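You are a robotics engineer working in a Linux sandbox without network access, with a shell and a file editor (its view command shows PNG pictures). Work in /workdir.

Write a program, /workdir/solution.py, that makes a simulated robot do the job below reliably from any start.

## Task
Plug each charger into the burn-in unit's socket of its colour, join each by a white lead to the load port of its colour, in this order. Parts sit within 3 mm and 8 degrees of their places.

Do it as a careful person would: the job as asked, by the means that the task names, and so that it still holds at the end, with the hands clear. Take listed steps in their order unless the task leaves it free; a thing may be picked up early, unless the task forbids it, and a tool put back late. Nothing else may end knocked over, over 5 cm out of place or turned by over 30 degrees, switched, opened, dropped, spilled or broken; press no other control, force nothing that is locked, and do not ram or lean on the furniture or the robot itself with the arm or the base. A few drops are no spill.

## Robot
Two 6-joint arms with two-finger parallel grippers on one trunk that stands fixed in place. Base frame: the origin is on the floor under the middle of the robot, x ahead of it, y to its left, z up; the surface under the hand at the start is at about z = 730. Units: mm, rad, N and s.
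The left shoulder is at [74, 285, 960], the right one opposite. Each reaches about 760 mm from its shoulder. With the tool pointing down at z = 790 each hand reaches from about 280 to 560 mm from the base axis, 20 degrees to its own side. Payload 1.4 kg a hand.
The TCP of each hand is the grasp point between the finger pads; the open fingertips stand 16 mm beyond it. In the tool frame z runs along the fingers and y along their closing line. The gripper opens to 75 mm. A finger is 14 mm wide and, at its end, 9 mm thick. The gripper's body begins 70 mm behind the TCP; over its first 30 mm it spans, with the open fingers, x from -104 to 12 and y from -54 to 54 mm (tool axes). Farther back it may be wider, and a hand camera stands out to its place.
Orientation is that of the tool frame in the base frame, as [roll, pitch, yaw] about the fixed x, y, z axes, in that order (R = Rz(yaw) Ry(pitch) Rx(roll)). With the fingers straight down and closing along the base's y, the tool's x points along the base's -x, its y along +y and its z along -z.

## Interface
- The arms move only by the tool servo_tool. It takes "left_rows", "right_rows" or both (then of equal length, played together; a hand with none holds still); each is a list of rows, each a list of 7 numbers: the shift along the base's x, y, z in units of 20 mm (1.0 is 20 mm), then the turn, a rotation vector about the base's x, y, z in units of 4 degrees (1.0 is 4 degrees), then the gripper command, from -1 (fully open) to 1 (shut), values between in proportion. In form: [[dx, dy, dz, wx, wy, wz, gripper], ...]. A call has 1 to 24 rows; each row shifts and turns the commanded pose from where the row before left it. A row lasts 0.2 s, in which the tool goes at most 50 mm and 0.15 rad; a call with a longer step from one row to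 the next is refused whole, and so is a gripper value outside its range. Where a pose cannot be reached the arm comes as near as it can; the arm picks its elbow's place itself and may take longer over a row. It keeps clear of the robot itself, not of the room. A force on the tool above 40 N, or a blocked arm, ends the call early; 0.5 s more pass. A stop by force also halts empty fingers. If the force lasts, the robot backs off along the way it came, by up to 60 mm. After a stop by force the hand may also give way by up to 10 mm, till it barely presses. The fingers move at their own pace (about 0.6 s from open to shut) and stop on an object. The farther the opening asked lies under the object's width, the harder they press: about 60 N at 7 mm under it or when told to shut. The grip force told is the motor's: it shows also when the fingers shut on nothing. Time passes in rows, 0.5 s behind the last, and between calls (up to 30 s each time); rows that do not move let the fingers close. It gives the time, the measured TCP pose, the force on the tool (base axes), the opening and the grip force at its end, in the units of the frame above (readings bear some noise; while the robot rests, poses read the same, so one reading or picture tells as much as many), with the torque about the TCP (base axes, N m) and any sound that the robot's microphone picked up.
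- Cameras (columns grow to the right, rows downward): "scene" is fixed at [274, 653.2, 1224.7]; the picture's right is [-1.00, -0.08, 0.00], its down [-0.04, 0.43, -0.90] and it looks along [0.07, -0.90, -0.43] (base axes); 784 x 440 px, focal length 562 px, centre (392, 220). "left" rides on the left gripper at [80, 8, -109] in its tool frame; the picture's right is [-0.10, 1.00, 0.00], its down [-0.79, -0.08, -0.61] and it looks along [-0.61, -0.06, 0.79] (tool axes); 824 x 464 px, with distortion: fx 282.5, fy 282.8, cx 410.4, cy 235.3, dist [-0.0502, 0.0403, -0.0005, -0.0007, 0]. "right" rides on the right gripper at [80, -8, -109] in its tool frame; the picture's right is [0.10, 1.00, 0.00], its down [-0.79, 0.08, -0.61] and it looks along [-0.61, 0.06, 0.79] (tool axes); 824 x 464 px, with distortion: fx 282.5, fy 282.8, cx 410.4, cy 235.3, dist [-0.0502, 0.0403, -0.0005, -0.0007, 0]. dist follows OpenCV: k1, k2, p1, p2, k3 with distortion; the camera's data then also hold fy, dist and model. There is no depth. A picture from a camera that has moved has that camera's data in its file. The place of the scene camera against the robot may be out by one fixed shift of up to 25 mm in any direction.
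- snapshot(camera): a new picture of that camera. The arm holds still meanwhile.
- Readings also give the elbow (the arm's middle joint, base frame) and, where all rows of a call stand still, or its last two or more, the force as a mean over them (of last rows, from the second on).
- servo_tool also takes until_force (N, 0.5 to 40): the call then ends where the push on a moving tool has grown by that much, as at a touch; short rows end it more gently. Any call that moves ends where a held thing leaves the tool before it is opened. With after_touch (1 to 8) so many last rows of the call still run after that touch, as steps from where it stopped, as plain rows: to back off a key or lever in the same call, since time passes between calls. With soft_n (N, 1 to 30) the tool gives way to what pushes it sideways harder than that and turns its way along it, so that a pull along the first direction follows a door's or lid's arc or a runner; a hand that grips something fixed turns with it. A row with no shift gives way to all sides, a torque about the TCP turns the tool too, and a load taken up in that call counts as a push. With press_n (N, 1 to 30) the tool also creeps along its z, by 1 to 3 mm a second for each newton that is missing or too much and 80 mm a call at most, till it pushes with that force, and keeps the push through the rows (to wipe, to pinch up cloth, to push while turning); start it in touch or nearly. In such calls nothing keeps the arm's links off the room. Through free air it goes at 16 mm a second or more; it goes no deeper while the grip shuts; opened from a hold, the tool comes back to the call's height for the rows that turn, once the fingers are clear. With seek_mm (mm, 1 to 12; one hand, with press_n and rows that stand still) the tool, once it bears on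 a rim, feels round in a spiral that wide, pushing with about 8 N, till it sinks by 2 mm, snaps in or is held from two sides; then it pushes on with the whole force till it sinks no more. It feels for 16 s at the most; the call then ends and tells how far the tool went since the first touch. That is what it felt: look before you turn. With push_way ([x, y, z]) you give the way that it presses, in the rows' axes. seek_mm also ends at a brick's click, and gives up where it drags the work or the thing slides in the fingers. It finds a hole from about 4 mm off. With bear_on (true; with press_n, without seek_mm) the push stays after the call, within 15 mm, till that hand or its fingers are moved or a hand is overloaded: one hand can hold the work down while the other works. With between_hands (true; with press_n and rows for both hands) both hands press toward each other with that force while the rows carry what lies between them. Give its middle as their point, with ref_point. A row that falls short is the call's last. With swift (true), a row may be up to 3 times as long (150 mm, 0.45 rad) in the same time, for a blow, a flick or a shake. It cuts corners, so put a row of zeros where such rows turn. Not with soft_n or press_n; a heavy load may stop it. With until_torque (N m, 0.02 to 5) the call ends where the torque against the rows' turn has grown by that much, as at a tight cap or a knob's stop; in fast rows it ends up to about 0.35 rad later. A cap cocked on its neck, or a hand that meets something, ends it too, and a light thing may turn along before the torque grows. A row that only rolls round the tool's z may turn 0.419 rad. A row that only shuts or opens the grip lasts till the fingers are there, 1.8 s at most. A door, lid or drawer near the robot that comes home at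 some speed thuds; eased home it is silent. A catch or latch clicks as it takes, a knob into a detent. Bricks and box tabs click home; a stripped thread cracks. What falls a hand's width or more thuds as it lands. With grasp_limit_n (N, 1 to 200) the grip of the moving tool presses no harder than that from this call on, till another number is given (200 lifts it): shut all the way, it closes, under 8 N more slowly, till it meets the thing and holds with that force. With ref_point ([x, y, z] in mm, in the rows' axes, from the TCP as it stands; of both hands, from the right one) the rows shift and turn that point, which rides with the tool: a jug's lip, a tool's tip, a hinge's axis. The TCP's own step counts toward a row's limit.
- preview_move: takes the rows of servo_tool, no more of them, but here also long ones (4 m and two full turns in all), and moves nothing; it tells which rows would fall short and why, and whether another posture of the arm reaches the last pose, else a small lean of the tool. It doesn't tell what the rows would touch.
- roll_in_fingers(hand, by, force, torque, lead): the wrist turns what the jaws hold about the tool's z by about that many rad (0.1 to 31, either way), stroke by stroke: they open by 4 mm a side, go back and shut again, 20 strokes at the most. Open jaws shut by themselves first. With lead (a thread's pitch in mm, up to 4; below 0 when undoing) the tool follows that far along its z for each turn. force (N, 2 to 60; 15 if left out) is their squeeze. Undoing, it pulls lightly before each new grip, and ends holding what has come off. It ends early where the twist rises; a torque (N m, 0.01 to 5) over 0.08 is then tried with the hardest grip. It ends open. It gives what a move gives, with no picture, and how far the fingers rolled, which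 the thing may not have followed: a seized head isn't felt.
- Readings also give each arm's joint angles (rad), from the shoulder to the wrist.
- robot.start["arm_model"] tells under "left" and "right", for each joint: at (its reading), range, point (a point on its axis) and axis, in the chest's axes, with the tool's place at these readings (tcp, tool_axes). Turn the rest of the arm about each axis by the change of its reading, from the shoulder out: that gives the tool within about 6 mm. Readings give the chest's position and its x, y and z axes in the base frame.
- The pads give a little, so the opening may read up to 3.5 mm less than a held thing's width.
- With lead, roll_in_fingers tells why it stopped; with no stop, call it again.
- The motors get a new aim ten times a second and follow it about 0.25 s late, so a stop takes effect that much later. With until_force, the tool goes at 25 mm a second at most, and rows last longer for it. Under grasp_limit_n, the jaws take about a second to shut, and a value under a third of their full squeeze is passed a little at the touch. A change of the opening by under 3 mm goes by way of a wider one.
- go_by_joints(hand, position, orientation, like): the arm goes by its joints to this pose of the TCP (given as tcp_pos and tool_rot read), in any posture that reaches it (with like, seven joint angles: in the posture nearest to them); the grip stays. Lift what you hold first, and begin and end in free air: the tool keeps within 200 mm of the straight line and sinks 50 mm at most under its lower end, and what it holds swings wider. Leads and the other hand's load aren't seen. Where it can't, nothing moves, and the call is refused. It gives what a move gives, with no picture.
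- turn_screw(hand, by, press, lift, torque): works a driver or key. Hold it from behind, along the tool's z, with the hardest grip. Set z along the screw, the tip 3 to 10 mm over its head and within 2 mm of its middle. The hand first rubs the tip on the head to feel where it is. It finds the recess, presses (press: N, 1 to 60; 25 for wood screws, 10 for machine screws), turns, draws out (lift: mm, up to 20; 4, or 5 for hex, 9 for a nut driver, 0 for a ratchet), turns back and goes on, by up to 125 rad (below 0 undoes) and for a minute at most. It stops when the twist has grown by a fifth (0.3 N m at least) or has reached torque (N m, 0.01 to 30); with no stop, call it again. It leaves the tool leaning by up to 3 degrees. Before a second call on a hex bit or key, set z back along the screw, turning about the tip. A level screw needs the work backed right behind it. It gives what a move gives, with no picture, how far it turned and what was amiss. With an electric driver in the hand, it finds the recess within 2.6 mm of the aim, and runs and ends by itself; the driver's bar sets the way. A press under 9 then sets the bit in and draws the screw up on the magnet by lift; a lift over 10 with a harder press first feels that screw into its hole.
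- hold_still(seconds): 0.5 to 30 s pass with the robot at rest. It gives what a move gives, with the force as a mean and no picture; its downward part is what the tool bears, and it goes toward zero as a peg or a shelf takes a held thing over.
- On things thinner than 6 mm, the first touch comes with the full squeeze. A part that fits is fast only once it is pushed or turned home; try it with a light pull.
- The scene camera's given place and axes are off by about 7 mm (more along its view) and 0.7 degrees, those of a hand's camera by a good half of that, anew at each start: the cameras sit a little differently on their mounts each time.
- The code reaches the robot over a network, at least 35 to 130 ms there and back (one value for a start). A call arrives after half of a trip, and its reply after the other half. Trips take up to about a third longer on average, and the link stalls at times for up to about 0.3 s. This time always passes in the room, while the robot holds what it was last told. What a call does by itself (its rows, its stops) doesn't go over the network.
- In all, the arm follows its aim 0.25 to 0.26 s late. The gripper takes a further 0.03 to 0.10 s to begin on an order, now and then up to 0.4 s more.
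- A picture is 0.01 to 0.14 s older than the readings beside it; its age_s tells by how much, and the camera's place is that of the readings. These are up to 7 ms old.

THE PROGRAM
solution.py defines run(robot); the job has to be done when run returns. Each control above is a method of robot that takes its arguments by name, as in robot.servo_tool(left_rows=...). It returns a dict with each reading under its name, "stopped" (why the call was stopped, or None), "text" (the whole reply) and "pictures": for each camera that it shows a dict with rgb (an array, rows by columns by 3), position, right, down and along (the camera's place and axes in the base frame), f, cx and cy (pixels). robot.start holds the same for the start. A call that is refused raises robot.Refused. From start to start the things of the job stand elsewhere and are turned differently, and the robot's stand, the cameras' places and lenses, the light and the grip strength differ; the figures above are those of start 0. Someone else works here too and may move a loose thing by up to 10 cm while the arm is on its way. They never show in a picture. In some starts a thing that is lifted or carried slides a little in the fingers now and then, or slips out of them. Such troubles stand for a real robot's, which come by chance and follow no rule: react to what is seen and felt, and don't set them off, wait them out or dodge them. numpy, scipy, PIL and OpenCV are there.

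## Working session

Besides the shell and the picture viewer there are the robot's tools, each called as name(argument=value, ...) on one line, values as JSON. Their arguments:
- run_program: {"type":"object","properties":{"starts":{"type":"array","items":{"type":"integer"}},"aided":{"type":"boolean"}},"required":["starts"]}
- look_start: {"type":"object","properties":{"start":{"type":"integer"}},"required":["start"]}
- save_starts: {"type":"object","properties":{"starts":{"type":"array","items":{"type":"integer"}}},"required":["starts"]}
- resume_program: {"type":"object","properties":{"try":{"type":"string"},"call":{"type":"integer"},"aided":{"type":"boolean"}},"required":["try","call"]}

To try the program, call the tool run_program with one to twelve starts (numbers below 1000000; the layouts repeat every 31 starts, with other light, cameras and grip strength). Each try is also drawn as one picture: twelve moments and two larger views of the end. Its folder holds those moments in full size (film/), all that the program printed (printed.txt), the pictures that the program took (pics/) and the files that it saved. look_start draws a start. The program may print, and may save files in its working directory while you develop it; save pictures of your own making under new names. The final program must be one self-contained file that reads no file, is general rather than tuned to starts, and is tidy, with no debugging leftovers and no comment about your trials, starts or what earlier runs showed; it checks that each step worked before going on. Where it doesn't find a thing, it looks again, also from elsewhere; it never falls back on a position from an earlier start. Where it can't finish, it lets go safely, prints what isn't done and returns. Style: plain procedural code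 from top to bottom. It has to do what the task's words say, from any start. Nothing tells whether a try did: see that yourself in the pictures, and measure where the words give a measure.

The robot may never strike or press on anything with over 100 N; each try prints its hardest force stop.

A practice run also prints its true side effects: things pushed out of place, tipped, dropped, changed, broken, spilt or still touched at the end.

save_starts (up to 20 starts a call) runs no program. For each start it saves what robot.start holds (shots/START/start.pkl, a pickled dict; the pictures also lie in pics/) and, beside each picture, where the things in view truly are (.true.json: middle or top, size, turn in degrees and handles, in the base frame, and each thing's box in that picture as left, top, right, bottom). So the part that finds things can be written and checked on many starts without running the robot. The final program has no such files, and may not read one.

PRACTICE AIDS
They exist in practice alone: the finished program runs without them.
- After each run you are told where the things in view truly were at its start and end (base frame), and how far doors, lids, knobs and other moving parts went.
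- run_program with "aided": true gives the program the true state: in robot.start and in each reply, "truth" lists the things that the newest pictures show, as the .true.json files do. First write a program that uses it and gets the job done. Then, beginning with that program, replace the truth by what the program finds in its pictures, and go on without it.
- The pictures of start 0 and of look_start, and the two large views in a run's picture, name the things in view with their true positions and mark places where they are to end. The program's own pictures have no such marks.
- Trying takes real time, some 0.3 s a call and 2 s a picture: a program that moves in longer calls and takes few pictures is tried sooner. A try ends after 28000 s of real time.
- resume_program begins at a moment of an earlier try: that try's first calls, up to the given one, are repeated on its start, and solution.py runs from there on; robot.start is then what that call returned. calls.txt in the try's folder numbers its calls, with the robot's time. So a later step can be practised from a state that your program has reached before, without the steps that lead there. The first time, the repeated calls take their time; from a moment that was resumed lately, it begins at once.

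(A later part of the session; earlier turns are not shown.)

```bash
cd /workdir && python dev/ev.py 016_start0 016_start1 016_start2 016_start3 016_start5 016_start6 016_start8 016_start9 016_start11 | grep -v charger | cut -c1-200; du -sh runs; ls -la runs/016_start7 runs/016_start10 | head -80
```

```text
== 016_start0
STATE s1 call 244 S.00
250 P wide [-166 -211 -25] to -208 right ov 0 at 0 :... G15.6 H.98(-0.4,-1.6,-0.4) -6 3 5 9s S.94 S.30
278 P narrow [-152 -295 -54] to -256 right ov 0 at 0 :... G11.7 H.85(-0.1,-1.9,0.3) -4 0 2 5 6s S.75 S.00
308 P wide [-163 -107 52] to -104 right ov 0 at 0 :... G15.4 H.98(-0.9,-1.8,0.1) -6 2 6 10s S.95 S.03
336 P narrow [-146 -177 81] to -152 right ov 0 at 0 :...x G11.4 H.68(-0.4,-1.5,-3.1) -7 -1 -1 1s S.77 S.00
366 P wide [-156 -23 -9] to 0 right ov 0 at 0 :... G15.7 H.89(-0.1,-1.5,-0.4) -7 3 7 10s S.95 S.12
394 P narrow [-156 -73 -65. ] to -48 right ov 0 at 0 :... G12.0 H.80(-1.,-1.3,0.8) -5 0 1 5s S.84 S.09
422 P narrow [-163. 93 20] to 55 right ov 0 at 0 :... G11.7 H.94(1.9,-1.9,-0.6) -7 3 7s S.61 S.00
448 P wide [-172 142 96] to 104 right ov 0 at 0 :... G15.4 H.83(1.4,-2.5,0.5) -7 4 4 11s S.95 S.16
476 P narrow [-97 215 -6] to 159 left ov 0 at 0 :... G11.7 H.96(-0.1,-2.3,-0.2) -11 2 5 6 8s S.71 S.00
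508 P wide [-85 260 51. ] to 207 left ov 0 at 0 :... G15.6 H.00(-3.4,-1.5,-1.8) -3 2 8s S.95 S.95 S.78 S.00 S.78 S.85 S.76 S.84 S.83 S.81 S.73
END 543 1059.2
== 016_start1
STATE s1 call 232 S.00
237 P wide [-173. -185 -4] to -208 ov at 0 :
237   S right wide [-173. -185 -4] [-120. -208. 0.] [-18 0. 160. ] 0 :... G15.7 S.00
258 P wide [-126 -212 -21] to -208 right ov 0 at 1 :... G15.4 H.96(-0.3,-1.7,-1.2) -6 3 6 10s S.90 S.24
286 P narrow [-154 -268 -63] to -256 right ov 0 at 0 :... G11.5 H.75(-2.1,-2.5,0.5) -5 2 3 7s S.77 S.00
314 P wide [-149 -89 -13] to -103 right ov 0 at 0 :... G15.6 H.82(0.4,-2.3,0.2) -10 3 9s S.92 S.14
340 P narrow [-138 -159 -53] to -152 right ov 0 at 0 :..... G11.7 H.84(1.2,-1.9,0.) -7 1 4 7s S.77 S.00
372 P wide [-192 -2 5] to 0 ov at 0 :
372   S right wide [-192 -2 5] [-120. 0. 0.] [-13. 0. 180.] 0 :... G15.5 S.00
394 P wide [-124 -6 -24] to 0 right ov 0 at 1 :... G15.6 H.78(0.4,-2.3,0.1) -8 2 3 5 7 9s S.95 S.08
426 P narrow [-177 -63 -79] to -48 ov at 0 :
426   S right narrow [-177 -63 -79] [-120. -48. 0.] [-18 0. 160. ] 0 :... G11.7 S.03
448 P narrow [-114 -53 -20] to -48 right ov 0 at 1 :... G11.6 H.87(-0.7,-2.2,0.3) -11 2 7s S.84 S.02
474 P wide [-135 83 -20] to 105 right ov 0 at 0 :... G15.8 H.96(-0.4,-2.4,0.) -10 4 10s S.97 S.06
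500 P narrow [-145 35 -58] to 55 right ov 0 at 0 :... G11.9 H.90(-0.9,-2.3,0.1) -8 2 2 7s S.81 S.10
528 P narrow [-148 225 23] to 159 right ov 0 at 0 :.... G11.9 H.92(-1.1,-2.1,-1.) -11 2 6s S.79 S.00
556 P wide [-160 270 87] to 208 right ov 0 at 0 :uuuu G15.8 H.89(1.4,-2.8,-0.5) -8 3 6 11s S.97 S.79 S.80 S.84 S.73 S.84 S.78 S.94 S.78 S.87 S.79
END 595 1111.9
== 016_start2
STATE s1 call 217 S.00
222 P wide [-112 -233 14] to -207 right ov 0 at 0 :... G15.5 H.00(0.3,-1.9,-0.2) -9 3 4 8 10s S.94 S.25
252 P narrow [ -97. -273. -25] to -256 right ov 0 at 0 :... G11.6 H.78(0.5,-1.5,-0.) -9 1 3 6s S.76 S.00
280 P wide [-165 -86 12] to -104 right ov 0 at 0 :... G15.6 H.98(-0.7,-2.1,0.) -10 3 7 10s S.99 S.13
308 P narrow [-126 -158 -45] to -152 right ov 0 at 0 :... G11.7 H.79(0.6,-1.8,0.1) -10 2 4 7s S.86 S.00
336 P wide [-159 10 13] to 0 right ov 0 at 0 :... G15.6 H.94(0.3,-2.,-0.2) -11 2 5 9s S.99 S.14
364 P narrow [-121 -52 -43] to -48 right ov 0 at 0 :... G11.5 H.45(-0.3,-1.9,0.7) -9 2 4 7s S.85 S.01
392 P wide [-153 104. 15] to 104 right ov 0 at 0 :... G15.7 H.96(-0.8,-1.8,0.5) -11 2 7s S.99 S.06
418 P narrow [-125 49. -43] to 55 right ov 0 at 0 :... G11.5 H.78(-0.8,-1.3,0.7) -8 1 4 7s S.78 S.00
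446 P wide [-142 186 -14] to 208 left ov 0 at 0 :... G15.7 H.00(0.7,-0.6,-2.4) -6 3 8 10s S.94 S.21
476 P narrow [-147 136 -57] to 159 left ov 4 at 0 :
476   S right narrow [-147 136 -57] [-102. 160. 0.] [-18 0. 160. ] 0 :... G11.7 S.30
499 P narrow [-96 154 -21] to 159 left ov 0 at 1 :... G11.6 H.93(1.1,-1.7,-0.1) -6 1 3 7s S.71 S.69 S.76 S.83 S.80 S.88 S.76 S.90 S.81 S.90 S.78
END 536 1011.2
== 016_start3
STATE s1 call 219 S.00
224 P wide [-115 -282 18] to -208 right ov 0 at 0 :.... G15.9 H.96(-0.4,-2.1,-0.5) -5 1 1 3 6 10s S.89 S.33
258 P narrow [ -98 -318 -40. ] to -256 right ov 0 at 0 :... G11.6 H.92(0.2,-2.1,-1.2) -4 2 5 7s S.84 S.00
286 P wide [-146. -88 3] to -104 right ov 0 at 0 :.... G15.4 H.98(-0.2,-2.4,-0.) -5 3 6 10s S.84 S.11
316 P narrow [-116 -156 -40] to -152 right ov 0 at 0 :... G11.5 H.92(-0.3,-2.4,-0.1) -6 2 6 7s S.82 S.00
344 P wide [-164 -3 -7. ] to 0 right ov 0 at 0 :... G15.8 H.00(0.6,-2.7,-0.5) -5 4 9s S.88 S.07
370 P narrow [-159 -67 -69] to -48 right ov 0 at 0 :... G11.9 H.86(-1.2,-1.9,1.3) -2 3 7s S.84 S.00
396 P wide [-134. 112 0] to 105 left ov 0 at 0 :.... G15.7 H.98(0.2,-2.4,-0.2) -7 1 1 5 8 10s S.93 S.09
432 P narrow [-118 51 -41] to 55 right ov 0 at 0 :.... G11.8 H.91(1.1,-1.9,0.2) -8 2 6s S.87 S.21
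460 P narrow [-138 209 13] to 159 left ov 0 at 0 :... G11.5 H.86(0.1,-3.,0.1) -7 2 5 8 8s S.81 S.00
492 P wide [-142 259 79] to 208 ov at 0 :
492   S right wide [-142 259 79] [-111. 212. 0.] [-18 0. 160. ] 0 :......uu.u G15.7 S.00
529 P wide [-106. 218 22] to 208 left ov 0 at 1 :... G15.4 H.00(-2.5,-2.5,-1.3) -7 1 3 7 9s S.95 S.75 S.82 S.83 S.87 S.81 S.94 S.89 S.80 S.85 S.77
END 568 1072.6
== 016_start5
STATE s1 call 360 S.00
366 P wide [ -93 -302 -34] to -207 right ov 0 at 0 :... G15.6 H.78(-1.7,-2.3,-0.1) -7 4 8 10s S.94 S.32
394 P narrow [-117 -335 -49] to -256 right ov 0 at 0 :... G11.5 H.99(0.9,-2.2,-2.7) -6 2 3 4 7s S.75 S.00
424 P wide [-181 -114 11] to -104 right ov 0 at 0 :... G15.5 H.96(-1.2,-1.9,-1.9) -7 4 9s S.96 S.11
450 P narrow [-161 -166 -67] to -152 right ov 0 at 0 :... G11.7 H.94(-0.4,-1.4,-2.6) -5 1 3 6s S.76 S.00
478 P wide [-168 -18 10] to 0 right ov 0 at 0 :... G15.7 H.78(-0.3,-2.8,0.2) -9 2 5 11s S.89 S.06
506 P narrow [-147 -71 -63] to -48 right ov 0 at 0 :... G11.6 H.84(-2.4,-2.4,-0.7) -8 2 2 3 6s S.71 S.00
536 P wide [-201 86 2] to 104 ov at 0 :
536   S right wide [-201 86 2] [-120. 105. 0.] [-18 0. 160. ] 0 :........... G15.5 S.00
573 P wide [-121 104 -21] to 104 right ov 0 at 1 :.... G15.5 H.81(0.1,-2.3,-0.2) -9 0 3 8s S.90 S.16
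603 P narrow [-189 25 -84] to 55 ov at 0 :
603   S left narrow [-189 25 -84] [-123. 91. 0.] [-18 0. 160. ] 0 :... G11.5 S.06
630 P narrow [-115 85 -5] to 55 right ov 0 at 1 :.... G11.5 H.78(-0.8,-2.8,-0.) -8 3 5 8s S.70 S.00
660 P wide [-156 215 6] to 207 left ov 0 at 0 :... G15.4 H.96(0.2,-3.1,0.1) -9 3 4 9 11s S.95 S.10
692 P narrow [-134 152 -59] to 159 left ov 4 at 0 :
692   S right narrow [-134 152 -59] [-143. 142. 0.] [-18 0. 160. ] 0 :... G11.9 S.15
716 P narrow [-132 140 -33] to 159 right ov 0 at 1 :... G11.6 H.79(-0.4,-3.6,-2.1) -9 7 8 8 8 8 8 S.06 S.02 S.04 S.17
760 P narrow [-16 169 23] to 159 right ov 0 at 2 :.... G11.6 H.97(2.,-2.1,-2.6) -10 3 8s S.73 S.77 S.77 S.77 S.84 S.78 S.76 S.76 S.72 S.79 S.75
END 795 1516.2
== 016_start6
STATE s1 call 214 S.00
219 P wide [-197 -197 23] to -208 right ov 0 at 0 :... G15.7 H.97(0.6,-2.1,-0.1) -10 4 9s S.88 S.25
245 P narrow [-163 -265 -72] to -256 right ov 0 at 0 :..... G11.7 H.91(2.9,-2.1,-0.3) -8 1 3 6s S.76 S.00
277 P wide [-142 -115 2] to -104 right ov 0 at 0 :... G15.6 H.96(-0.4,-1.9,0.) -9 2 7 8s S.88 S.13
305 P narrow [-120 -173 -36] to -152 right ov 0 at 0 :... G11.6 H.88(0.1,-2.3,0.2) -9 2 4 7s S.75 S.00
333 P wide [-160 -12 -12] to 0 right ov 0 at 0 :... G15.6 H.96(-1.5,-1.9,0.3) -10 2 4 8s S.95 S.10
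361 P narrow [-160 -67 -69] to -48 right ov 0 at 0 :... G11.7 H.76(1.8,-2.5,0.7) -6 2 6s S.77 S.00
387 P wide [-153. 120 4] to 103 right ov 0 at 0 :... G15.3 H.87(-0.9,-2.4,0.) -11 2 4 8s S.95 S.13
415 P narrow [-115 51 -34] to 55 right ov 0 at 0 :... G11.8 H.88(-1.2,-2.,0.2) -7 2 5 7s S.75 S.16
443 P narrow [-111 217 7] to 159 left ov 0 at 0 :... G11.6 H.88(-1.8,-3.2,0.4) -8 2 2 7s S.73 S.00
473 P wide [-112 261 63] to 208 left ov 0 at 0 :... G15.9 H.94(-0.8,-1.7,1.) -4 0 1 5s S.94 S.87 S.79 S.88 S.96 S.82 S.94 S.90 S.75 S.91 S.81
END 510 969.0
== 016_start8
STATE s1 call 310 S.00
315 P wide [ -88 -238 -0] to -209 right ov 0 at 0 :... G15.8 H.82(2.3,-1.6,-0.1) -8 4 9s S.93 S.42
341 P narrow [ -85 -279 -16] to -256 right ov 0 at 0 :..... G12.0 H.72(3.,-0.9,-0.4) -7 2 4 7s S.73 S.00
373 P wide [-171 -100 2] to -104 right ov 0 at 0 :.... G15.6 H.80(3.1,-1.7,-0.7) -6 3 4 10s S.86 S.11
403 P narrow [-151 -167 -63] to -152 right ov 0 at 0 :... G11.6 H.80(-0.3,-2.4,0.7) -7 1 3 6 7s S.85 S.00
433 P wide [-142 13 -4] to 0 right ov 0 at 0 :.... G15.6 H.80(3.,-2.1,0.) -10 4 6 10s S.86 S.10
463 P narrow [-122 -55 -43. ] to -48 right ov 0 at 0 :... G11.4 H.86(0.1,-3.2,0.8) -7 2 3 3 3 8s S.73 S.06
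495 P narrow [-162 98 3] to 55 right ov 0 at 0 :... G11.7 H.84(-1.8,-2.,0.6) -10 3 6s S.81 S.00
521 P wide [-158 148 87] to 103 right ov 0 at 0 :...... G15.7 H.77(3.9,-2.,-0.6) -8 5 9s S.94 S.10
553 P narrow [-55 231 -0] to 159 left ov 0 at 0 :... G11.4 H.96(1.1,-2.3,-0.1) -7 2 5 8s S.78 S.00
583 P wide [-52 273 36] to 208 left ov 0 at 0 :... G16.0 H.00(1.2,-2.7,0.) -8 2 6 7 10s S.92 S.72 S.76 S.84 S.86 S.77 S.77 S.83 S.78 S.90 S.76
END 622 1154.9
== 016_start9
STATE s1 call 196 S.00
201 P wide [-131 -276 -34] to -208 right ov 0 at 0 :... G15.6 H.84(-0.6,-2.3,-0.1) -6 2 5 7 9s S.88 S.31
231 P narrow [-153 -314 -64] to -256 right ov 0 at 0 :... G11.5 H.82(-2.5,-2.1,0.4) -7 1 5s S.85 S.00
257 P wide [-178 -117 22] to -104 right ov 0 at 0 :... G15.5 H.00(-0.7,-2.5,-0.4) -8 3 7 10s S.95 S.07
285 P narrow [-150. -169 -64] to -152 right ov 0 at 0 :... G11.7 H.95(0.7,-2.8,-0.2) -7 2 7s S.81 S.00
311 P wide [-154 -20 -0] to 0 right ov 0 at 0 :... G15.6 H.83(0.2,-2.4,-0.4) -8 3 8s S.92 S.08
337 P narrow [-144 -70 -59] to -48 right ov 0 at 0 :... G11.5 H.00(-1.5,-1.4,-2.2) -4 2 1 6s S.81 S.02
365 P wide [-187 91 19] to 104 right ov 0 at 0 :... G15.8 H.84(-0.1,-2.5,0.2) -9 3 8 9s S.95 S.07
393 P narrow [-159. 36 -67. ] to 55 ov at 0 :
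393   S right narrow [-159. 36 -67. ] [-115. 55. 0.] [-18 0. 160. ] 0 :... G11.9 S.11
415 P narrow [-107 50 -24] to 55 right ov 0 at 1 :... G11.6 H.95(-1.,-2.6,0.2) -8 1 5 7s S.83 S.00
443 P wide [-220 179 -14] to 209 ov at 0 :
443   S right wide [-220 179 -14] [-120. 209. 0.] [-18 0. 160. ] 0 :....... G15.5 S.00
473 P wide [-122 201 -22] to 209 left ov 1 at 1 :... G15.8 H.00(1.3,-2.4,-0.9) -5 3 4 9s S.91 S.25
503 P narrow [-222 133 -99] to 159 left ov 1 at 0 :... G11.7 H.92(0.4,-2.6,1.) -8 0 2s S.85 S.80 S.90 S.82 S.94 S.82 S.76 S.84 S.97 S.89 S.80
END 538 1029.4
== 016_start11
STATE s1 call 229 S.00
234 P wide [-180. -212 -27. ] to -207 right ov 0 at 0 :... G15.4 H.00(-0.3,-1.8,0.1) -10 3 4 9s S.92 S.33
262 P narrow [-195 -264 -91] to -256 right ov 0 at 0 :.uu G11.6 H.69(-1.8,-4.2,-3.9) S.39
284 P narrow [-127 -261 -15] to -256 right ov 0 at 1 :... G11.8 H.81(-0.2,-1.5,-0.1) -6 3 7s S.88 S.00
310 P wide [-121 -126 -27] to -104 right ov 0 at 0 :... G15.6 H.86(-0.,-2.,0.5) -8 3 3 6 9s S.90 S.10
340 P narrow [-136 -171 -51] to -152 right ov 0 at 0 :... G11.6 H.83(1.2,-2.6,1.6) -10 3 6 8s S.81 S.00
368 P wide [-152 -19 -27] to -1 right ov 0 at 0 :... G15.6 H.94(-1.1,-2.4,0.6) -9 3 6 8 10s S.88 S.09
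398 P narrow [-169 -70 -74] to -48 ov at 0 :
398   S right narrow [-169 -70 -74] [-120. -48. 0.] [-18 0. 160. ] 0 :... G11.8 S.10
420 P narrow [-114 -52 -21] to -48 right ov 0 at 1 :... G11.4 H.85(-0.9,-1.6,0.4) -12 3 6s S.84 S.00
446 P wide [-167 128 12] to 104 right ov 0 at 0 :... G15.5 H.98(-1.1,-2.2,-0.3) -13 0 3 7 9s S.88 S.08
476 P narrow [-139 49 -56] to 55 right ov 0 at 0 :... G11.7 H.93(-1.1,-3.3,0.2) -7 3 8s S.79 S.00
502 P wide [-182 226 3] to 208 left ov 0 at 0 :..... G15.8 H.98(3.,-2.5,-2.4) -7 6 11s S.94 S.15
534 P narrow [-167 152 -75] to 159 left ov 8 at 0 :
534   S left narrow [-167 152 -75] [-120. 160. 0.] [-18 0. 160. ] 0 :... G11.7 S.22
559 P narrow [-117 152 -27] to 159 left ov 0 at 1 :... G11.3 H.95(2.,-1.8,-1.9) -6 2 2 7s S.74 S.75 S.77 S.83 S.82 S.95 S.83 S.83 S.82 S.91 S.80
END 596 1190.1
2.6G	runs
runs/016_start10:
total 48692
drwxr-xr-x  2 agent agent    4096 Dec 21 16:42 .
drwxr-xr-x 55 agent agent    4096 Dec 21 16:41 ..
-rw-r--r--  1 agent agent   25742 Jan  1  1970 calls.txt
-rw-r--r--  1 agent agent 1333266 Jan  1  1970 film.png
-rw-r--r--  1 agent agent   37276 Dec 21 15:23 out.txt
-rw-r--r--  1 agent agent     278 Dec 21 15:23 printed.txt
-rw-r--r--  1 agent agent   26372 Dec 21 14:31 s1.pkl
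-rw-r--r--  1 agent agent   62439 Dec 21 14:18 solution.py
-rw-r--r--  1 agent agent 3718000 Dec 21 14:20 table01.pkl
-rw-r--r--  1 agent agent 3717848 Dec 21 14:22 table02.pkl
-rw-r--r--  1 agent agent 3717684 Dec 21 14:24 table03.pkl
-rw-r--r--  1 agent agent 3717519 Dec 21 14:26 table04.pkl
-rw-r--r--  1 agent agent 3717366 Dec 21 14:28 table05.pkl
-rw-r--r--  1 agent agent 3717238 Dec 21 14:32 table06.pkl
-rw-r--r--  1 agent agent 3717238 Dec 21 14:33 table07.pkl
-rw-r--r--  1 agent agent 3717206 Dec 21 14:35 table08.pkl
-rw-r--r--  1 agent agent 3717174 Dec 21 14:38 table09.pkl
-rw-r--r--  1 agent agent 3716962 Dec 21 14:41 table10.pkl
-rw-r--r--  1 agent agent 3716930 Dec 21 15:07 table20.pkl
-rw-r--r--  1 agent agent 3716862 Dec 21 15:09 table21.pkl
-rw-r--r--  1 agent agent 3716863 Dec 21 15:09 table22.pkl

runs/016_start7:
total 66840
drwxr-xr-x  2 agent agent    4096 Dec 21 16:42 .
drwxr-xr-x 55 agent agent    4096 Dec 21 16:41 ..
-rw-r--r--  1 agent agent   25028 Jan  1  1970 calls.txt
-rw-r--r--  1 agent agent 1305311 Jan  1  1970 film.png
-rw-r--r--  1 agent agent   50896 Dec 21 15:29 out.txt
-rw-r--r--  1 agent agent      97 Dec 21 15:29 printed.txt
-rw-r--r--  1 agent agent   31202 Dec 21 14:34 s1.pkl
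-rw-r--r--  1 agent agent   62439 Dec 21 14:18 solution.py
-rw-r--r--  1 agent agent 3717848 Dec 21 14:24 table03.pkl
-rw-r--r--  1 agent agent 3717673 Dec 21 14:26 table04.pkl
-rw-r--r--  1 agent agent 3717519 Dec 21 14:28 table05.pkl
-rw-r--r--  1 agent agent 3717519 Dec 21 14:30 table06.pkl
-rw-r--r--  1 agent agent 3717366 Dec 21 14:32 table07.pkl
-rw-r--r--  1 agent agent 3717238 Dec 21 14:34 table08.pkl
-rw-r--r--  1 agent agent 3717206 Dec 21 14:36 table09.pkl
-rw-r--r--  1 agent agent 3717174 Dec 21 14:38 table10.pkl
-rw-r--r--  1 agent agent 3716963 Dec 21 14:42 table11.pkl
-rw-r--r--  1 agent agent 3716930 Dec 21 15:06 table21.pkl
-rw-r--r--  1 agent agent 3717138 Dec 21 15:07 table22.pkl
-rw-r--r--  1 agent agent 3716861 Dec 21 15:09 table24.pkl
-rw-r--r--  1 agent agent 3716861 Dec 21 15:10 table25.pkl
-rw-r--r--  1 agent agent 3716819 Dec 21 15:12 table26.pkl
-rw-r--r--  1 agent agent 3716817 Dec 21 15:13 table27.pkl
-rw-r--r--  1 agent agent 3716988 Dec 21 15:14 table28.pkl
-rw-r--r--  1 agent agent 3716737 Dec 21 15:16 table29.pkl
-rw-r--r--  1 agent agent 3716735 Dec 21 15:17 table30.pkl
```

View /workdir/runs/016_start7/film.png

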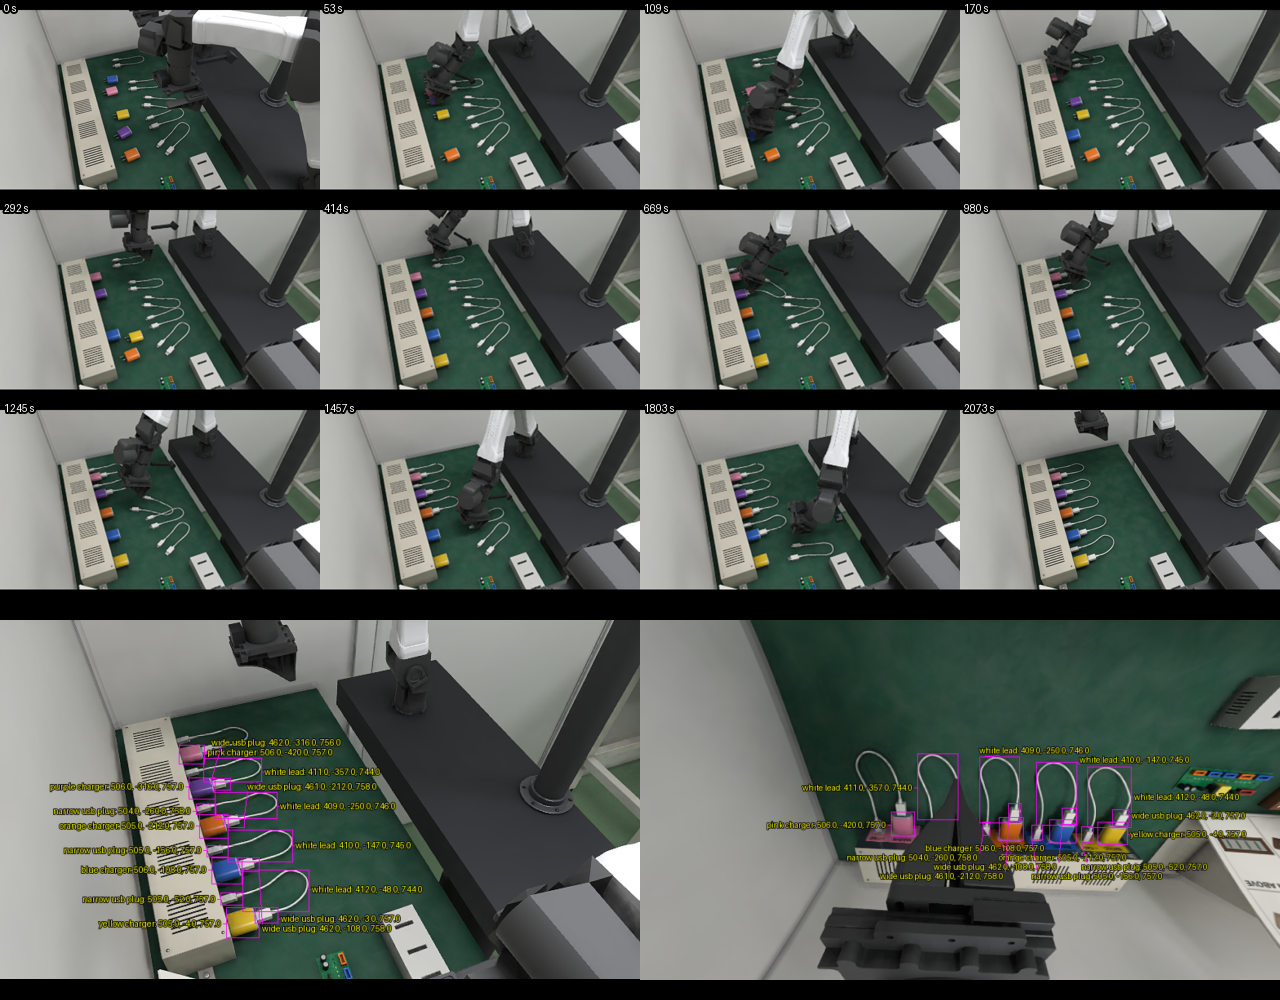

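```bash
cd /workdir && awk '{ if ($1 ~ /^[0-9]+$/) n=$1; if (n>=286 && n<=350 || n>=438 && n<=500) print }' runs/016_start7/out.txt | cut -c1-190; grep -n "seated? charger" runs/016_start7/out.txt
```

```text
288 t=519 SURVEY ['U0.99 13.5', 'U0.98 8.3']
  table #10 wi(-179,222,29)91 na(-158,185,29)92 wi(-163,103,3)76 na(-160,62,4)96 wi(-170,-6,-24)91 na(-187,-44,-24)90 wi(-145,-108,-9)96 na(-152,-150,-8)98
  seated? wide U0.99 13.5 q0.00 [-0.  0. -0.  0. -0. -0.]
PLUG IN wide None [-145.7 -108.5   -9.3] to -104 right overlap 0 attempt 0
291  pick U0.97 12.5 q0.77 [-145.9 -109.5    5.2   -9.7] off [ 1.6  1.7 53.4  0.6 -0.1  2.2] F [-0.4 -0.4  0.8] wi[361, -319, 735] y-9.0 t90
293  pick U0.91 0.9 q0.81 [-146.  -109.6    5.1   -8.7] off [ 0.2 -0.4 16.3 -0.1 -0.1 -0.9] F [-1.9 -0.5  1.2] wi[361, -319, 735] y-9.0 t90
294    STOP right stopped in row 13 (right hand): the force on the tool changed by as much as was asked; the commanded pose now lies on the row's line, as far along as the tool got [-7.2  0.
295  pick U0.91 0.7 q0.52 [-145.9 -109.2    5.1   -8.2] off [-0.3 -0.7  1.8 -0.2 -0.2 -1.4] F [-7.2  0.4 11.2] wi[361, -319, 735] y-9.0 t90
  straddled [ 0.2  0.7 -1.8  0.2]
  gripped 15.4
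299  in hand q0.90 U0.98 7.2 [ 0.2 -1.8  0.2] -> [ 0.  -0.  -2.  -0.  -0.1  0. ] 15.4 wi[406, -315, 778] y0.0 t70 [43.2 19.7]
301   tip U0.92 5.8 [-5.  -0.1 -4.7  0.5  0.4  1.1] F [-1.2 -0.2  0.5] wi[448, -317, 753] y2.0 t92 snap
303   tip U0.93 3.8 [ 2.4  0.1  0.2  0.1 -0.4  1. ] F [-5.   0.1 -2.6] wi[455, -317, 758] y2.0 t92 
305   tip U0.88 1.8 [ 4.7  0.5 -0.   0.2 -0.6  1. ] F [-10.5  -0.2  -1.4] wi[458, -317, 758] y2.0 t92 
307   tip U0.87 0.6 [ 7.8  0.5  0.2  0.2 -0.8  1.1] F [-10.7   0.4  -2.8] wi[461, -317, 758] y2.0 t93 snap
  seated? wide U0.99 4.1 q0.91 [-2.   0.1 -0.1  0.1 -0.9  0.8]
  PUSH AGAIN -2.0014747548550176
322   tip U0.91 5.8 [ 8.1  0.9 -2.2 -0.  -0.7 -0.1] F [-14.8   0.2  -0.7] wi[462, -317, 756] y1.0 t92 
324   tip U0.90 1.5 [ 8.1  1.2 -2.3  0.2 -0.9 -0.5] F [-18.2   0.7   0.5] wi[462, -317, 756] y1.0 t92 
326   tip U0.92 1.9 [ 8.3  1.  -2.3  0.3 -1.1 -0.4] F [-22.7   0.1   1. ] wi[463, -317, 756] y1.0 t92 
328   tip U0.89 0.2 [ 8.4  1.5 -2.2  0.4 -1.1 -0.4] F [-21.5  -0.4   0.5] wi[463, -316, 756] y1.0 t92 
330   tip U0.90 0.1 [ 8.5  1.5 -2.3  0.4 -1.1 -0.4] F [-22.9  -0.1   2.7] wi[463, -316, 756] y1.0 t92 
  seated? wide U0.99 7.6 q0.93 [-2.8  0.5 -0.4  0.  -0.3 -0.3]
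339 t=589 SURVEY ['U0.99 11.4', 'U0.80 14.6']
  table #11 wi(-181,221,29)85 na(-160,184,28)81 wi(-166,103,4)81 na(-161,60,4)95 wi(-173,-5,-24)80 na(-188,-45,-24)67 na(-140,-178,-53)89
  seated? wide U0.99 11.4 q0.83 [-0.8  0.9 -0.2 -0.  -1.1 -1.1]
  PUSH AGAIN -0.8034564032552325
350   tip U0.94 4.8 [ 8.1  0.6 -1.2  0.  -0.8  0.1] F [-18.    0.7   5.8] wi[463, -316, 756] y0.0 t91 
441 t=744 SURVEY ['U0.99 10.0', 'U0.99 4.4', 'U0.99 3.7', 'U0.97 4.9', 'U0.99 6.7']
  table #14 wi(-179,222,29)88 na(-159,185,29)88 wi(-164,103,4)99 na(-162,61,4)91 wi(-170,-6,-24)92 na(-187,-44,-24)85 na(-137,-177,-53)94
  seated? narrow U0.99 10.0 q0.11 [ 0.1  0.   0.   0.  -0.  -0. ]
PLUG IN narrow None [-137.1 -177.4  -53.8] to -152 right overlap 0 attempt 0
444  pick U0.91 15.6 q0.88 [-136.8 -177.     3.6  -54.5] off [ 9.5 -0.8 55.  -0.6 -0.4  2.5] F [-0.1  0.3  1.2] 
446  pick U0.87 2.3 q0.83 [-137.2 -177.1    4.2  -54.7] off [ 2.5  0.2 15.1  0.1 -0.2  0.3] F [ 0.  -0.4  1.2] 
447    STOP right stopped in row 15 (right hand): the force on the tool changed by as much as was asked; the commanded pose now lies on the row's line, as far along as the tool got [-1.2  1.
448  pick U0.85 1.9 q0.66 [-136.6 -176.8    4.   -54.4] off [-1.9 -0.9  2.4 -0.4 -0.2 -0.7] F [-1.2  1.9  6.4] 
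  straddled [ 1.9  0.9 -2.4  0.2]
  gripped 11.6
452  in hand q0.82 U0.98 4.1 [ 1.9 -2.4  0.2] -> [ 1.7 -0.1 -2.6  0.  -0.1  0. ] 11.6  [40.  19.8]
454   tip U0.84 5.4 [-4.9 -0.9 -4.5  0.5  0.2  1.2] F [-1.7 -0.2  1. ]  
456   tip U0.83 3.4 [ 2.3 -0.2  0.5  0.4 -0.6  1.2] F [-4.6  1.1 -3.2]  
458   tip U0.81 1.7 [ 4.6 -0.5  0.4  0.4 -0.8  1.2] F [-10.4   1.2  -4.1]  
460   tip U0.81 0.8 [ 5.6 -0.2  0.4  0.5 -0.5  1.2] F [-13.    0.8   1.1]  
462   tip U0.83 1.8 [ 8.5 -0.1  0.5  0.4 -1.2  1.5] F [-10.7   1.7  -5.6]  snap
  seated? narrow U0.91 6.0 q0.81 [ 0.6 -0.5  0.1  0.1  0.4  0.4]
477 t=810 SURVEY ['U0.98 12.9', 'U0.99 5.8', 'U1.00 3.7', 'U0.97 3.5', 'U0.97 7.8']
  table #15 wi(-179,222,28)88 na(-159,185,29)95 wi(-164,103,4)98 na(-163,61,4)93 wi(-170,-6,-24)95 na(-187,-44,-24)94
  costs [[20.0, 20.0, 20.0], [14.8, 20.0, 20.0], [14.5, 3.0, 20.0], [20.0, 8.8, 2.5]]
  seated? wide U0.98 12.9 q0.95 [-1.5  1.4 -0.5 -0.  -2.9 -1.6]
  PUSH AGAIN -1.4908645323179641
488   tip U0.92 4.7 [ 7.6  0.2 -0.6  0.1 -0.5  0.2] F [-20.4   1.    7.3] wi[462, -316, 755] y0.0 t91 
490   tip U0.92 2.2 [ 7.5  0.3 -0.8  0.1 -0.7  0. ] F [-23.9   0.1   4.8] wi[462, -316, 755] y0.0 t91 
492   tip U0.92 0.9 [ 7.6  0.2 -1.1  0.2 -0.9  0. ] F [-27.2   0.3   6.9] wi[462, -316, 755] y0.0 t91 
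494   tip U0.93 1.0 [ 7.7  0.2 -1.1  0.2 -0.8  0. ] F [-28.5   1.    5.6] wi[463, -316, 755] y0.0 t91 
496   tip U0.91 0.4 [ 7.6  0.2 -1.1  0.3 -0.8  0.1] F [-25.5  -0.4   7.3] wi[463, -316, 755] y0.0 t91 
  seated? wide U0.98 8.9 q0.84 [-5.1  0.4 -0.5  0.1  0.9 -0.7]
16:  seated? charger U1.00 9.1 q0.06 [-0.  0.  0.  0.  0. -0.]
33:  seated? charger U0.91 9.0 q0.86 [-0.3  0.1  0.3  0.   1.1 -0.6]
36:  seated? charger U1.00 7.8 q0.03 [-0.  -0.2  0.1 -0.   0.4  0.3]
52:  seated? charger U0.88 7.8 q0.84 [-0.2 -0.2  0.3  0.2  0.1  1.2]
55:  seated? charger U1.00 11.3 q0.00 [-0. -0.  0.  0.  0.  0.]
71:  seated? charger U0.91 6.3 q0.84 [-0.  -0.1  0.2  0.1  0.6  0.8]
84:  seated? charger U1.00 3.5 q0.02 [-0.   0.1  0.   0.   0.2 -0.3]
100:  seated? charger U0.91 6.6 q0.87 [-0.8 -0.2  0.1  0.3  0.5  0.7]
103:  seated? charger U1.00 8.7 q0.02 [-0.  -0.1 -0.   0.  -0.1  0.1]
122:  seated? charger U0.83 9.8 q0.90 [-1.  -0.   0.1  0.9  0.1  0.2]
```

```bash
cd /workdir && cat dev/dv.py; grep -n "table #\|costs\|^PLUG IN\|^SET ASIDE" runs/016_start4/out.txt | sed -n 14,70p | cut -c1-210; ls runs/016_start4/*.pkl | xargs -n1 basename | tr '\n' ' '
```

```text
import sys,json,pickle,glob
sys.path.insert(0,'/workdir/dev')
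exec(open('/workdir/dev/vis.py').read()); exec(open('/workdir/dev/find.py').read()); exec(open('/workdir/dev/ctl.py').read()); exec(open('/workdir/dev/act.py').read()); P_=print
from montage import montage
np.set_printoptions(precision=2, suppress=True, linewidth=200)
def load(f):
    d=json.load(open(f[:-4]+'.json')); d['rgb']=cv2.imread(f)[:,:,::-1].copy()
    for k in ('position','right','down','along'): d[k]=np.array(d[k],float)
    add_layers(d); return d
def overlay(pic,items,s=6,pad=14,size=None,gamma=0.8):
    P=[project(pic,apply(T,X)) for T,X in items]
    A=np.vstack(P); A=A[in_picture(pic,A,0)]
    lo=np.maximum(A.min(0)-pad,0).astype(int); hi=(A.max(0)+pad).astype(int)
    im=pic['rgb'][lo[1]:hi[1],lo[0]:hi[0],::-1]
    if size: s=min(size[0]/im.shape[1],size[1]/im.shape[0])
    im=cv2.resize((255*(im/255.)**gamma).astype('u1'),None,fx=s,fy=s,interpolation=cv2.INTER_CUBIC)
    for k,p in enumerate(P):
        for u in p: cv2.circle(im,tuple((((u-lo+0.5)*s-0.5)*16).astype(int).tolist()),16,[(0,0,255),(255,255,0),(0,255,0),(255,0,255)][k%4],-1,cv2.LINE_AA,4)
    return im[::-1,::-1].copy()
import os
def pics_of(run):
    """call number -> picture file"""
    calls=[int(l.split()[0]) for l in open('/workdir/runs/%s/calls.txt'%run) if 'snapshot' in l]
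    fs=sorted((f for f in os.listdir('/workdir/runs/%s/pics'%run) if f.endswith('.png') and not f.startswith('000_')),key=lambda f:int(f.split('_')[0]))
    return {c:'/workdir/runs/%s/pics/%s'%(run,f) for c,f in zip(calls[-len(fs):],fs)}
def crop(pic,c,half=(40,35),s=5,marks=(),label='',gamma=0.75):
    c=np.round(c).astype(int); lo=c-half
    M=np.float32([[s,0,(0.5-lo[0])*s-0.5],[0,s,(0.5-lo[1])*s-0.5]])
    im=cv2.warpAffine((255*(pic['rgb'][:,:,::-1]/255.)**gamma).astype('u1'),M,(2*half[0]*s,2*half[1]*s),flags=cv2.INTER_CUBIC)
    for k,p in enumerate(marks):
        for u in p: cv2.circle(im,tuple((((u-lo+0.5)*s-0.5)*16).astype(int).tolist()),18,[(0,0,255),(255,255,0),(0,255,0),(255,0,255)][k%4],-1,cv2.LINE_AA,4)
    im=im[::-1,::-1].copy(); cv2.putText(im,label,(4,14),0,0.5,(0,255,255),1); return im
def table_of(run,n):
    T=pickle.load(open('/workdir/runs/%s/table%02d.pkl'%(run,n),'rb'))
    for p in T['pics']:
        c=p['clear']; add_layers(p); p['clear']=c
    T['clutter']=np.float32(T['clutter'])
    return T
104:PLUG IN charger orange [-75.2  56.7   0.7] to 0 right overlap 0 attempt 0
121:  table #8 wi(-191,197,31)86 na(-170,161,31)93 wi(-199,91,17)91 na(-184,53,17)91 wi(-150,-12,25)98 na(-132,-50,25)92 wi(-194,-82,24)70 na(-179,-122,24)93 wi(-190,-237,34)78 na(-166,-272,34)90
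123:PLUG IN wide None [-190.6 -237.6   34.8] to -207 None overlap None attempt 0
124:SET ASIDE right wide None [-190.6 -237.6   34.8] [-120. -208.    0.] [-18.5   0.  160. ] 0
134:  table #9 wi(-191,197,31)85 na(-169,161,31)94 wi(-198,92,18)96 na(-185,52,17)96 wi(-150,-13,24)96 na(-132,-51,25)93 wi(-194,-82,24)71 na(-179,-122,24)91 wi(-114,-209,-5)98 na(-158,-270,-21)94
136:PLUG IN wide None [-114.4 -209.8   -5.5] to -207 right overlap 0 attempt 1
151:  table #10 wi(-191,198,31)85 na(-169,161,30)94 wi(-198,92,17)92 na(-185,52,17)96 wi(-150,-13,24)97 na(-132,-51,25)90 wi(-194,-83,24)71 na(-178,-122,24)96 na(-152,-281,-62)86
152:  costs [[2.8, 15.0, 20.0, 20.0, 20.0], [20.0, 20.0, 20.0, 20.0, 20.0], [20.0, 20.0, 3.2, 20.0, 20.0], [20.0, 20.0, 20.0, 20.0, 11.8], [20.0, 20.0, 20.0, 20.0, 14.5]]
154:PLUG IN narrow None [-152.5 -281.4  -62. ] to -256 right overlap 0 attempt 0
168:  table #11 wi(-191,198,31)86 na(-170,161,31)95 wi(-199,92,18)93 na(-185,53,17)88 wi(-150,-12,24)100 na(-132,-51,25)93 wi(-194,-81,24)69 na(-179,-121,24)91
170:PLUG IN wide None [-194.8  -82.    24.2] to -104 None overlap None attempt 0
171:SET ASIDE right wide None [-194.8  -82.    24.2] [-120. -105.    0.] [-13.   0. 180.] 0
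180:  table #12 wi(-190,198,31)87 na(-169,161,31)91 wi(-198,92,17)97 na(-184,54,17)91 wi(-114,24,46)94 na(-47,-91,2)85 wi(-123,-105,-8)78 na(-164,-129,1)96
182:PLUG IN wide None [-124.  -106.    -8.6] to -104 right overlap 0 attempt 1
193:  table #13 wi(-191,197,31)90 na(-169,161,31)96 wi(-198,92,17)91 na(-185,53,17)97 wi(-114,24,49)86 na(-48,-90,9)89 na(-154,-133,35)84 wi(-117,-148,0)79
195:PLUG IN wide None [-117.3 -148.8    0.2] to -104 right overlap 0 attempt 2
211:  table #14 wi(-190,199,30)88 na(-169,161,31)97 wi(-198,92,17)90 na(-185,54,17)94 wi(-114,24,48)91 na(-47,-90,9)85 na(-124,-157,-37)83
212:  costs [[3.0, 15.4, 20.0, 20.0], [1.8, 2.3, 20.0, 20.0], [20.0, 20.0, 20.0, 14.8], [20.0, 20.0, 20.0, 14.0]]
214:PLUG IN narrow None [-124.4 -157.2  -37.7] to -152 right overlap 0 attempt 0
229:  table #15 wi(-190,199,31)88 na(-169,161,31)94 wi(-197,92,17)93 na(-184,54,17)95 wi(-114,24,49)91 na(-48,-90,9)85
231:PLUG IN wide None [-114.6   24.4   49.2] to 0 right overlap 0 attempt 0
245:  table #16 wi(-191,198,31)87 na(-169,161,31)93 wi(-198,92,17)92 na(-185,53,17)94 na(-50,-89,-3)86
246:  costs [[2.6, 20.0, 20.0], [20.0, 20.0, 18.6], [20.0, 20.0, 12.6]]
248:PLUG IN narrow None [-50.6 -89.4  -4. ] to -48 right overlap 19 attempt 0
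249:SET ASIDE right narrow None [-50.6 -89.4  -4. ] [-114.  -31.    0.] [-43.3   0.  140. ] 6
267:  table #17 wi(-191,198,31)86 na(-169,161,31)94 wi(-198,92,17)92 na(-185,53,17)94 na(-50,-89,-4)88
268:  costs [[2.5, 20.0, 20.0], [20.0, 20.0, 10.9], [20.0, 20.0, 15.3]]
270:PLUG IN narrow None [-50.2 -89.6  -4.6] to -48 right overlap 18 attempt 1
271:SET ASIDE right narrow None [-50.2 -89.6  -4.6] [-115.  -30.    0.] [-43.3   0.  140. ] 12
289:  table #18 wi(-192,197,31)92 na(-170,161,31)97 wi(-198,91,17)94 na(-185,53,17)95 na(-50,-89,-4)93
290:  costs [[2.3, 20.0, 20.0], [20.0, 20.0, 14.3], [20.0, 20.0, 17.1]]
292:PLUG IN narrow None [-50.2 -89.6  -4.7] to -48 right overlap 18 attempt 2
293:SET ASIDE right narrow None [-50.2 -89.6  -4.7] [-115.  -30.    0.] [-38.5   0.  160. ] 14
310:  table #19 wi(-192,197,31)88 na(-169,162,30)97 wi(-198,92,17)95 na(-185,53,17)91 na(-197,-16,-72)70 na(-197,-48,71)70 wi(-63,-64,31)93
311:  costs [[20.0, 15.8, 20.0, 20.0], [14.7, 20.0, 20.0, 20.0], [20.0, 20.0, 19.9, 12.6], [20.0, 20.0, 20.0, 17.5]]
313:PLUG IN narrow None [-197.7  -16.4  -72.5] to -48 None overlap None attempt 3
314:SET ASIDE right narrow None [-197.7  -16.4  -72.5] [-120.  -48.    0.] [-18.5   0.  160. ] 0
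317:  table #20 wi(-191,197,31)89 na(-169,162,30)96 wi(-197,92,17)91 na(-185,53,17)93 na(-193,-54,56)97 wi(-64,-64,39)89 wi(-136,-222,31)77 na(-171,-226,70)71
318:  costs [[20.0, 20.0, 20.0, 20.0], [20.0, 1.8, 20.0, 20.0], [4.3, 20.0, 20.0, 20.0], [20.0, 20.0, 20.0, 10.9], [20.0, 20.0, 20.0, 17.3]]
321:  table #21 wi(-192,197,31)92 na(-171,161,31)96 wi(-198,92,17)91 na(-184,53,17)94 na(-193,-54,56)97 wi(-65,-64,38)97 wi(-136,-221,31)75 na(-173,-224,70)74
322:  costs [[20.0, 20.0, 20.0, 20.0], [20.0, 2.0, 20.0, 20.0], [4.2, 20.0, 20.0, 20.0], [20.0, 20.0, 20.0, 12.4], [20.0, 20.0, 20.0, 18.0]]
325:  table #22 wi(-192,197,31)88 na(-170,161,31)96 wi(-197,92,17)92 na(-185,53,17)93 na(-193,-54,56)95 wi(-66,-64,39)88 wi(-136,-225,33)77 na(-171,-226,70)77
326:  costs [[20.0, 20.0, 20.0, 20.0], [20.0, 2.6, 20.0, 20.0], [3.9, 20.0, 20.0, 20.0], [20.0, 20.0, 20.0, 12.2], [20.0, 20.0, 20.0, 16.7]]
329:  table #23 wi(-192,197,31)91 na(-171,161,31)95 wi(-197,92,17)93 na(-184,53,17)92 na(-193,-54,56)96 wi(-65,-64,38)89 wi(-135,-222,31)77 na(-173,-224,70)76
330:  costs [[20.0, 20.0, 20.0, 20.0], [20.0, 2.0, 20.0, 20.0], [5.0, 20.0, 20.0, 20.0], [20.0, 20.0, 20.0, 16.5], [20.0, 20.0, 20.0, 16.0]]
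333:  table #24 wi(-192,197,31)92 na(-169,162,31)94 wi(-197,92,17)91 na(-185,53,17)92 na(-192,-54,56)94 wi(-66,-64,39)91 wi(-136,-222,31)74 na(-172,-224,70)76
334:  costs [[20.0, 20.0, 20.0, 20.0], [20.0, 2.2, 20.0, 20.0], [4.3, 20.0, 20.0, 20.0], [20.0, 20.0, 20.0, 16.7], [20.0, 20.0, 20.0, 17.4]]
337:  table #25 wi(-192,197,31)90 na(-170,161,31)94 wi(-198,92,17)93 na(-184,53,17)92 na(-193,-54,56)96 wi(-65,-64,39)90 wi(-136,-222,31)78 na(-171,-226,70)75
338:  costs [[20.0, 20.0, 20.0, 20.0], [20.0, 1.8, 20.0, 20.0], [4.3, 20.0, 20.0, 20.0], [20.0, 20.0, 20.0, 15.1], [20.0, 20.0, 20.0, 17.3]]
341:  table #26 wi(-190,199,30)84 na(-169,161,30)94 wi(-198,92,17)91 na(-184,54,17)96 na(-191,-54,57)96 wi(-65,-63,38)91 wi(-135,-221,31)76 na(-171,-226,69)74
343:PLUG IN wide None [-135.9 -221.9   31.6] to 104 right overlap 0 attempt 0
347:  table #27 wi(-191,198,31)93 na(-169,161,31)93 wi(-197,92,17)94 na(-185,53,17)93 na(-191,-55,57)88 wi(-64,-64,40)88 wi(-136,-220,32)73 na(-171,-226,69)68
349:PLUG IN wide None [-136.6 -220.6   32.5] to 104 right overlap 5 attempt 1
350:SET ASIDE right wide None [-136.6 -220.6   32.5] [-120.  104.    0.] [-18.5   0.  160. ] 0
359:  table #28 wi(-190,197,31)93 na(-169,162,30)96 wi(-120,106,-9)95 wi(-197,93,17)91 na(-185,53,18)91 na(-181,-58,-58)97 wi(-65,-64,39)86 na(-170,-225,68)84
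361:PLUG IN wide None [-65.2 -64.5  39.2] to 104 right overlap 3 attempt 2
377:  table #29 wi(-191,197,30)90 na(-169,161,31)98 wi(-120,105,-9)91 wi(-198,92,17)93 na(-185,52,17)90 na(-181,-58,-59)69 na(-151,-63,14)76
s1.pkl table03.pkl table04.pkl table05.pkl table06.pkl table07.pkl table08.pkl table09.pkl table10.pkl table11.pkl table12.pkl table14.pkl table15.pkl table16.pkl table17.pkl table26.pkl table27.pkl table29.pkl table30.pkl table33.pkl table34.pkl table35.pkl table37.pkl table38.pkl table39.pkl 
```

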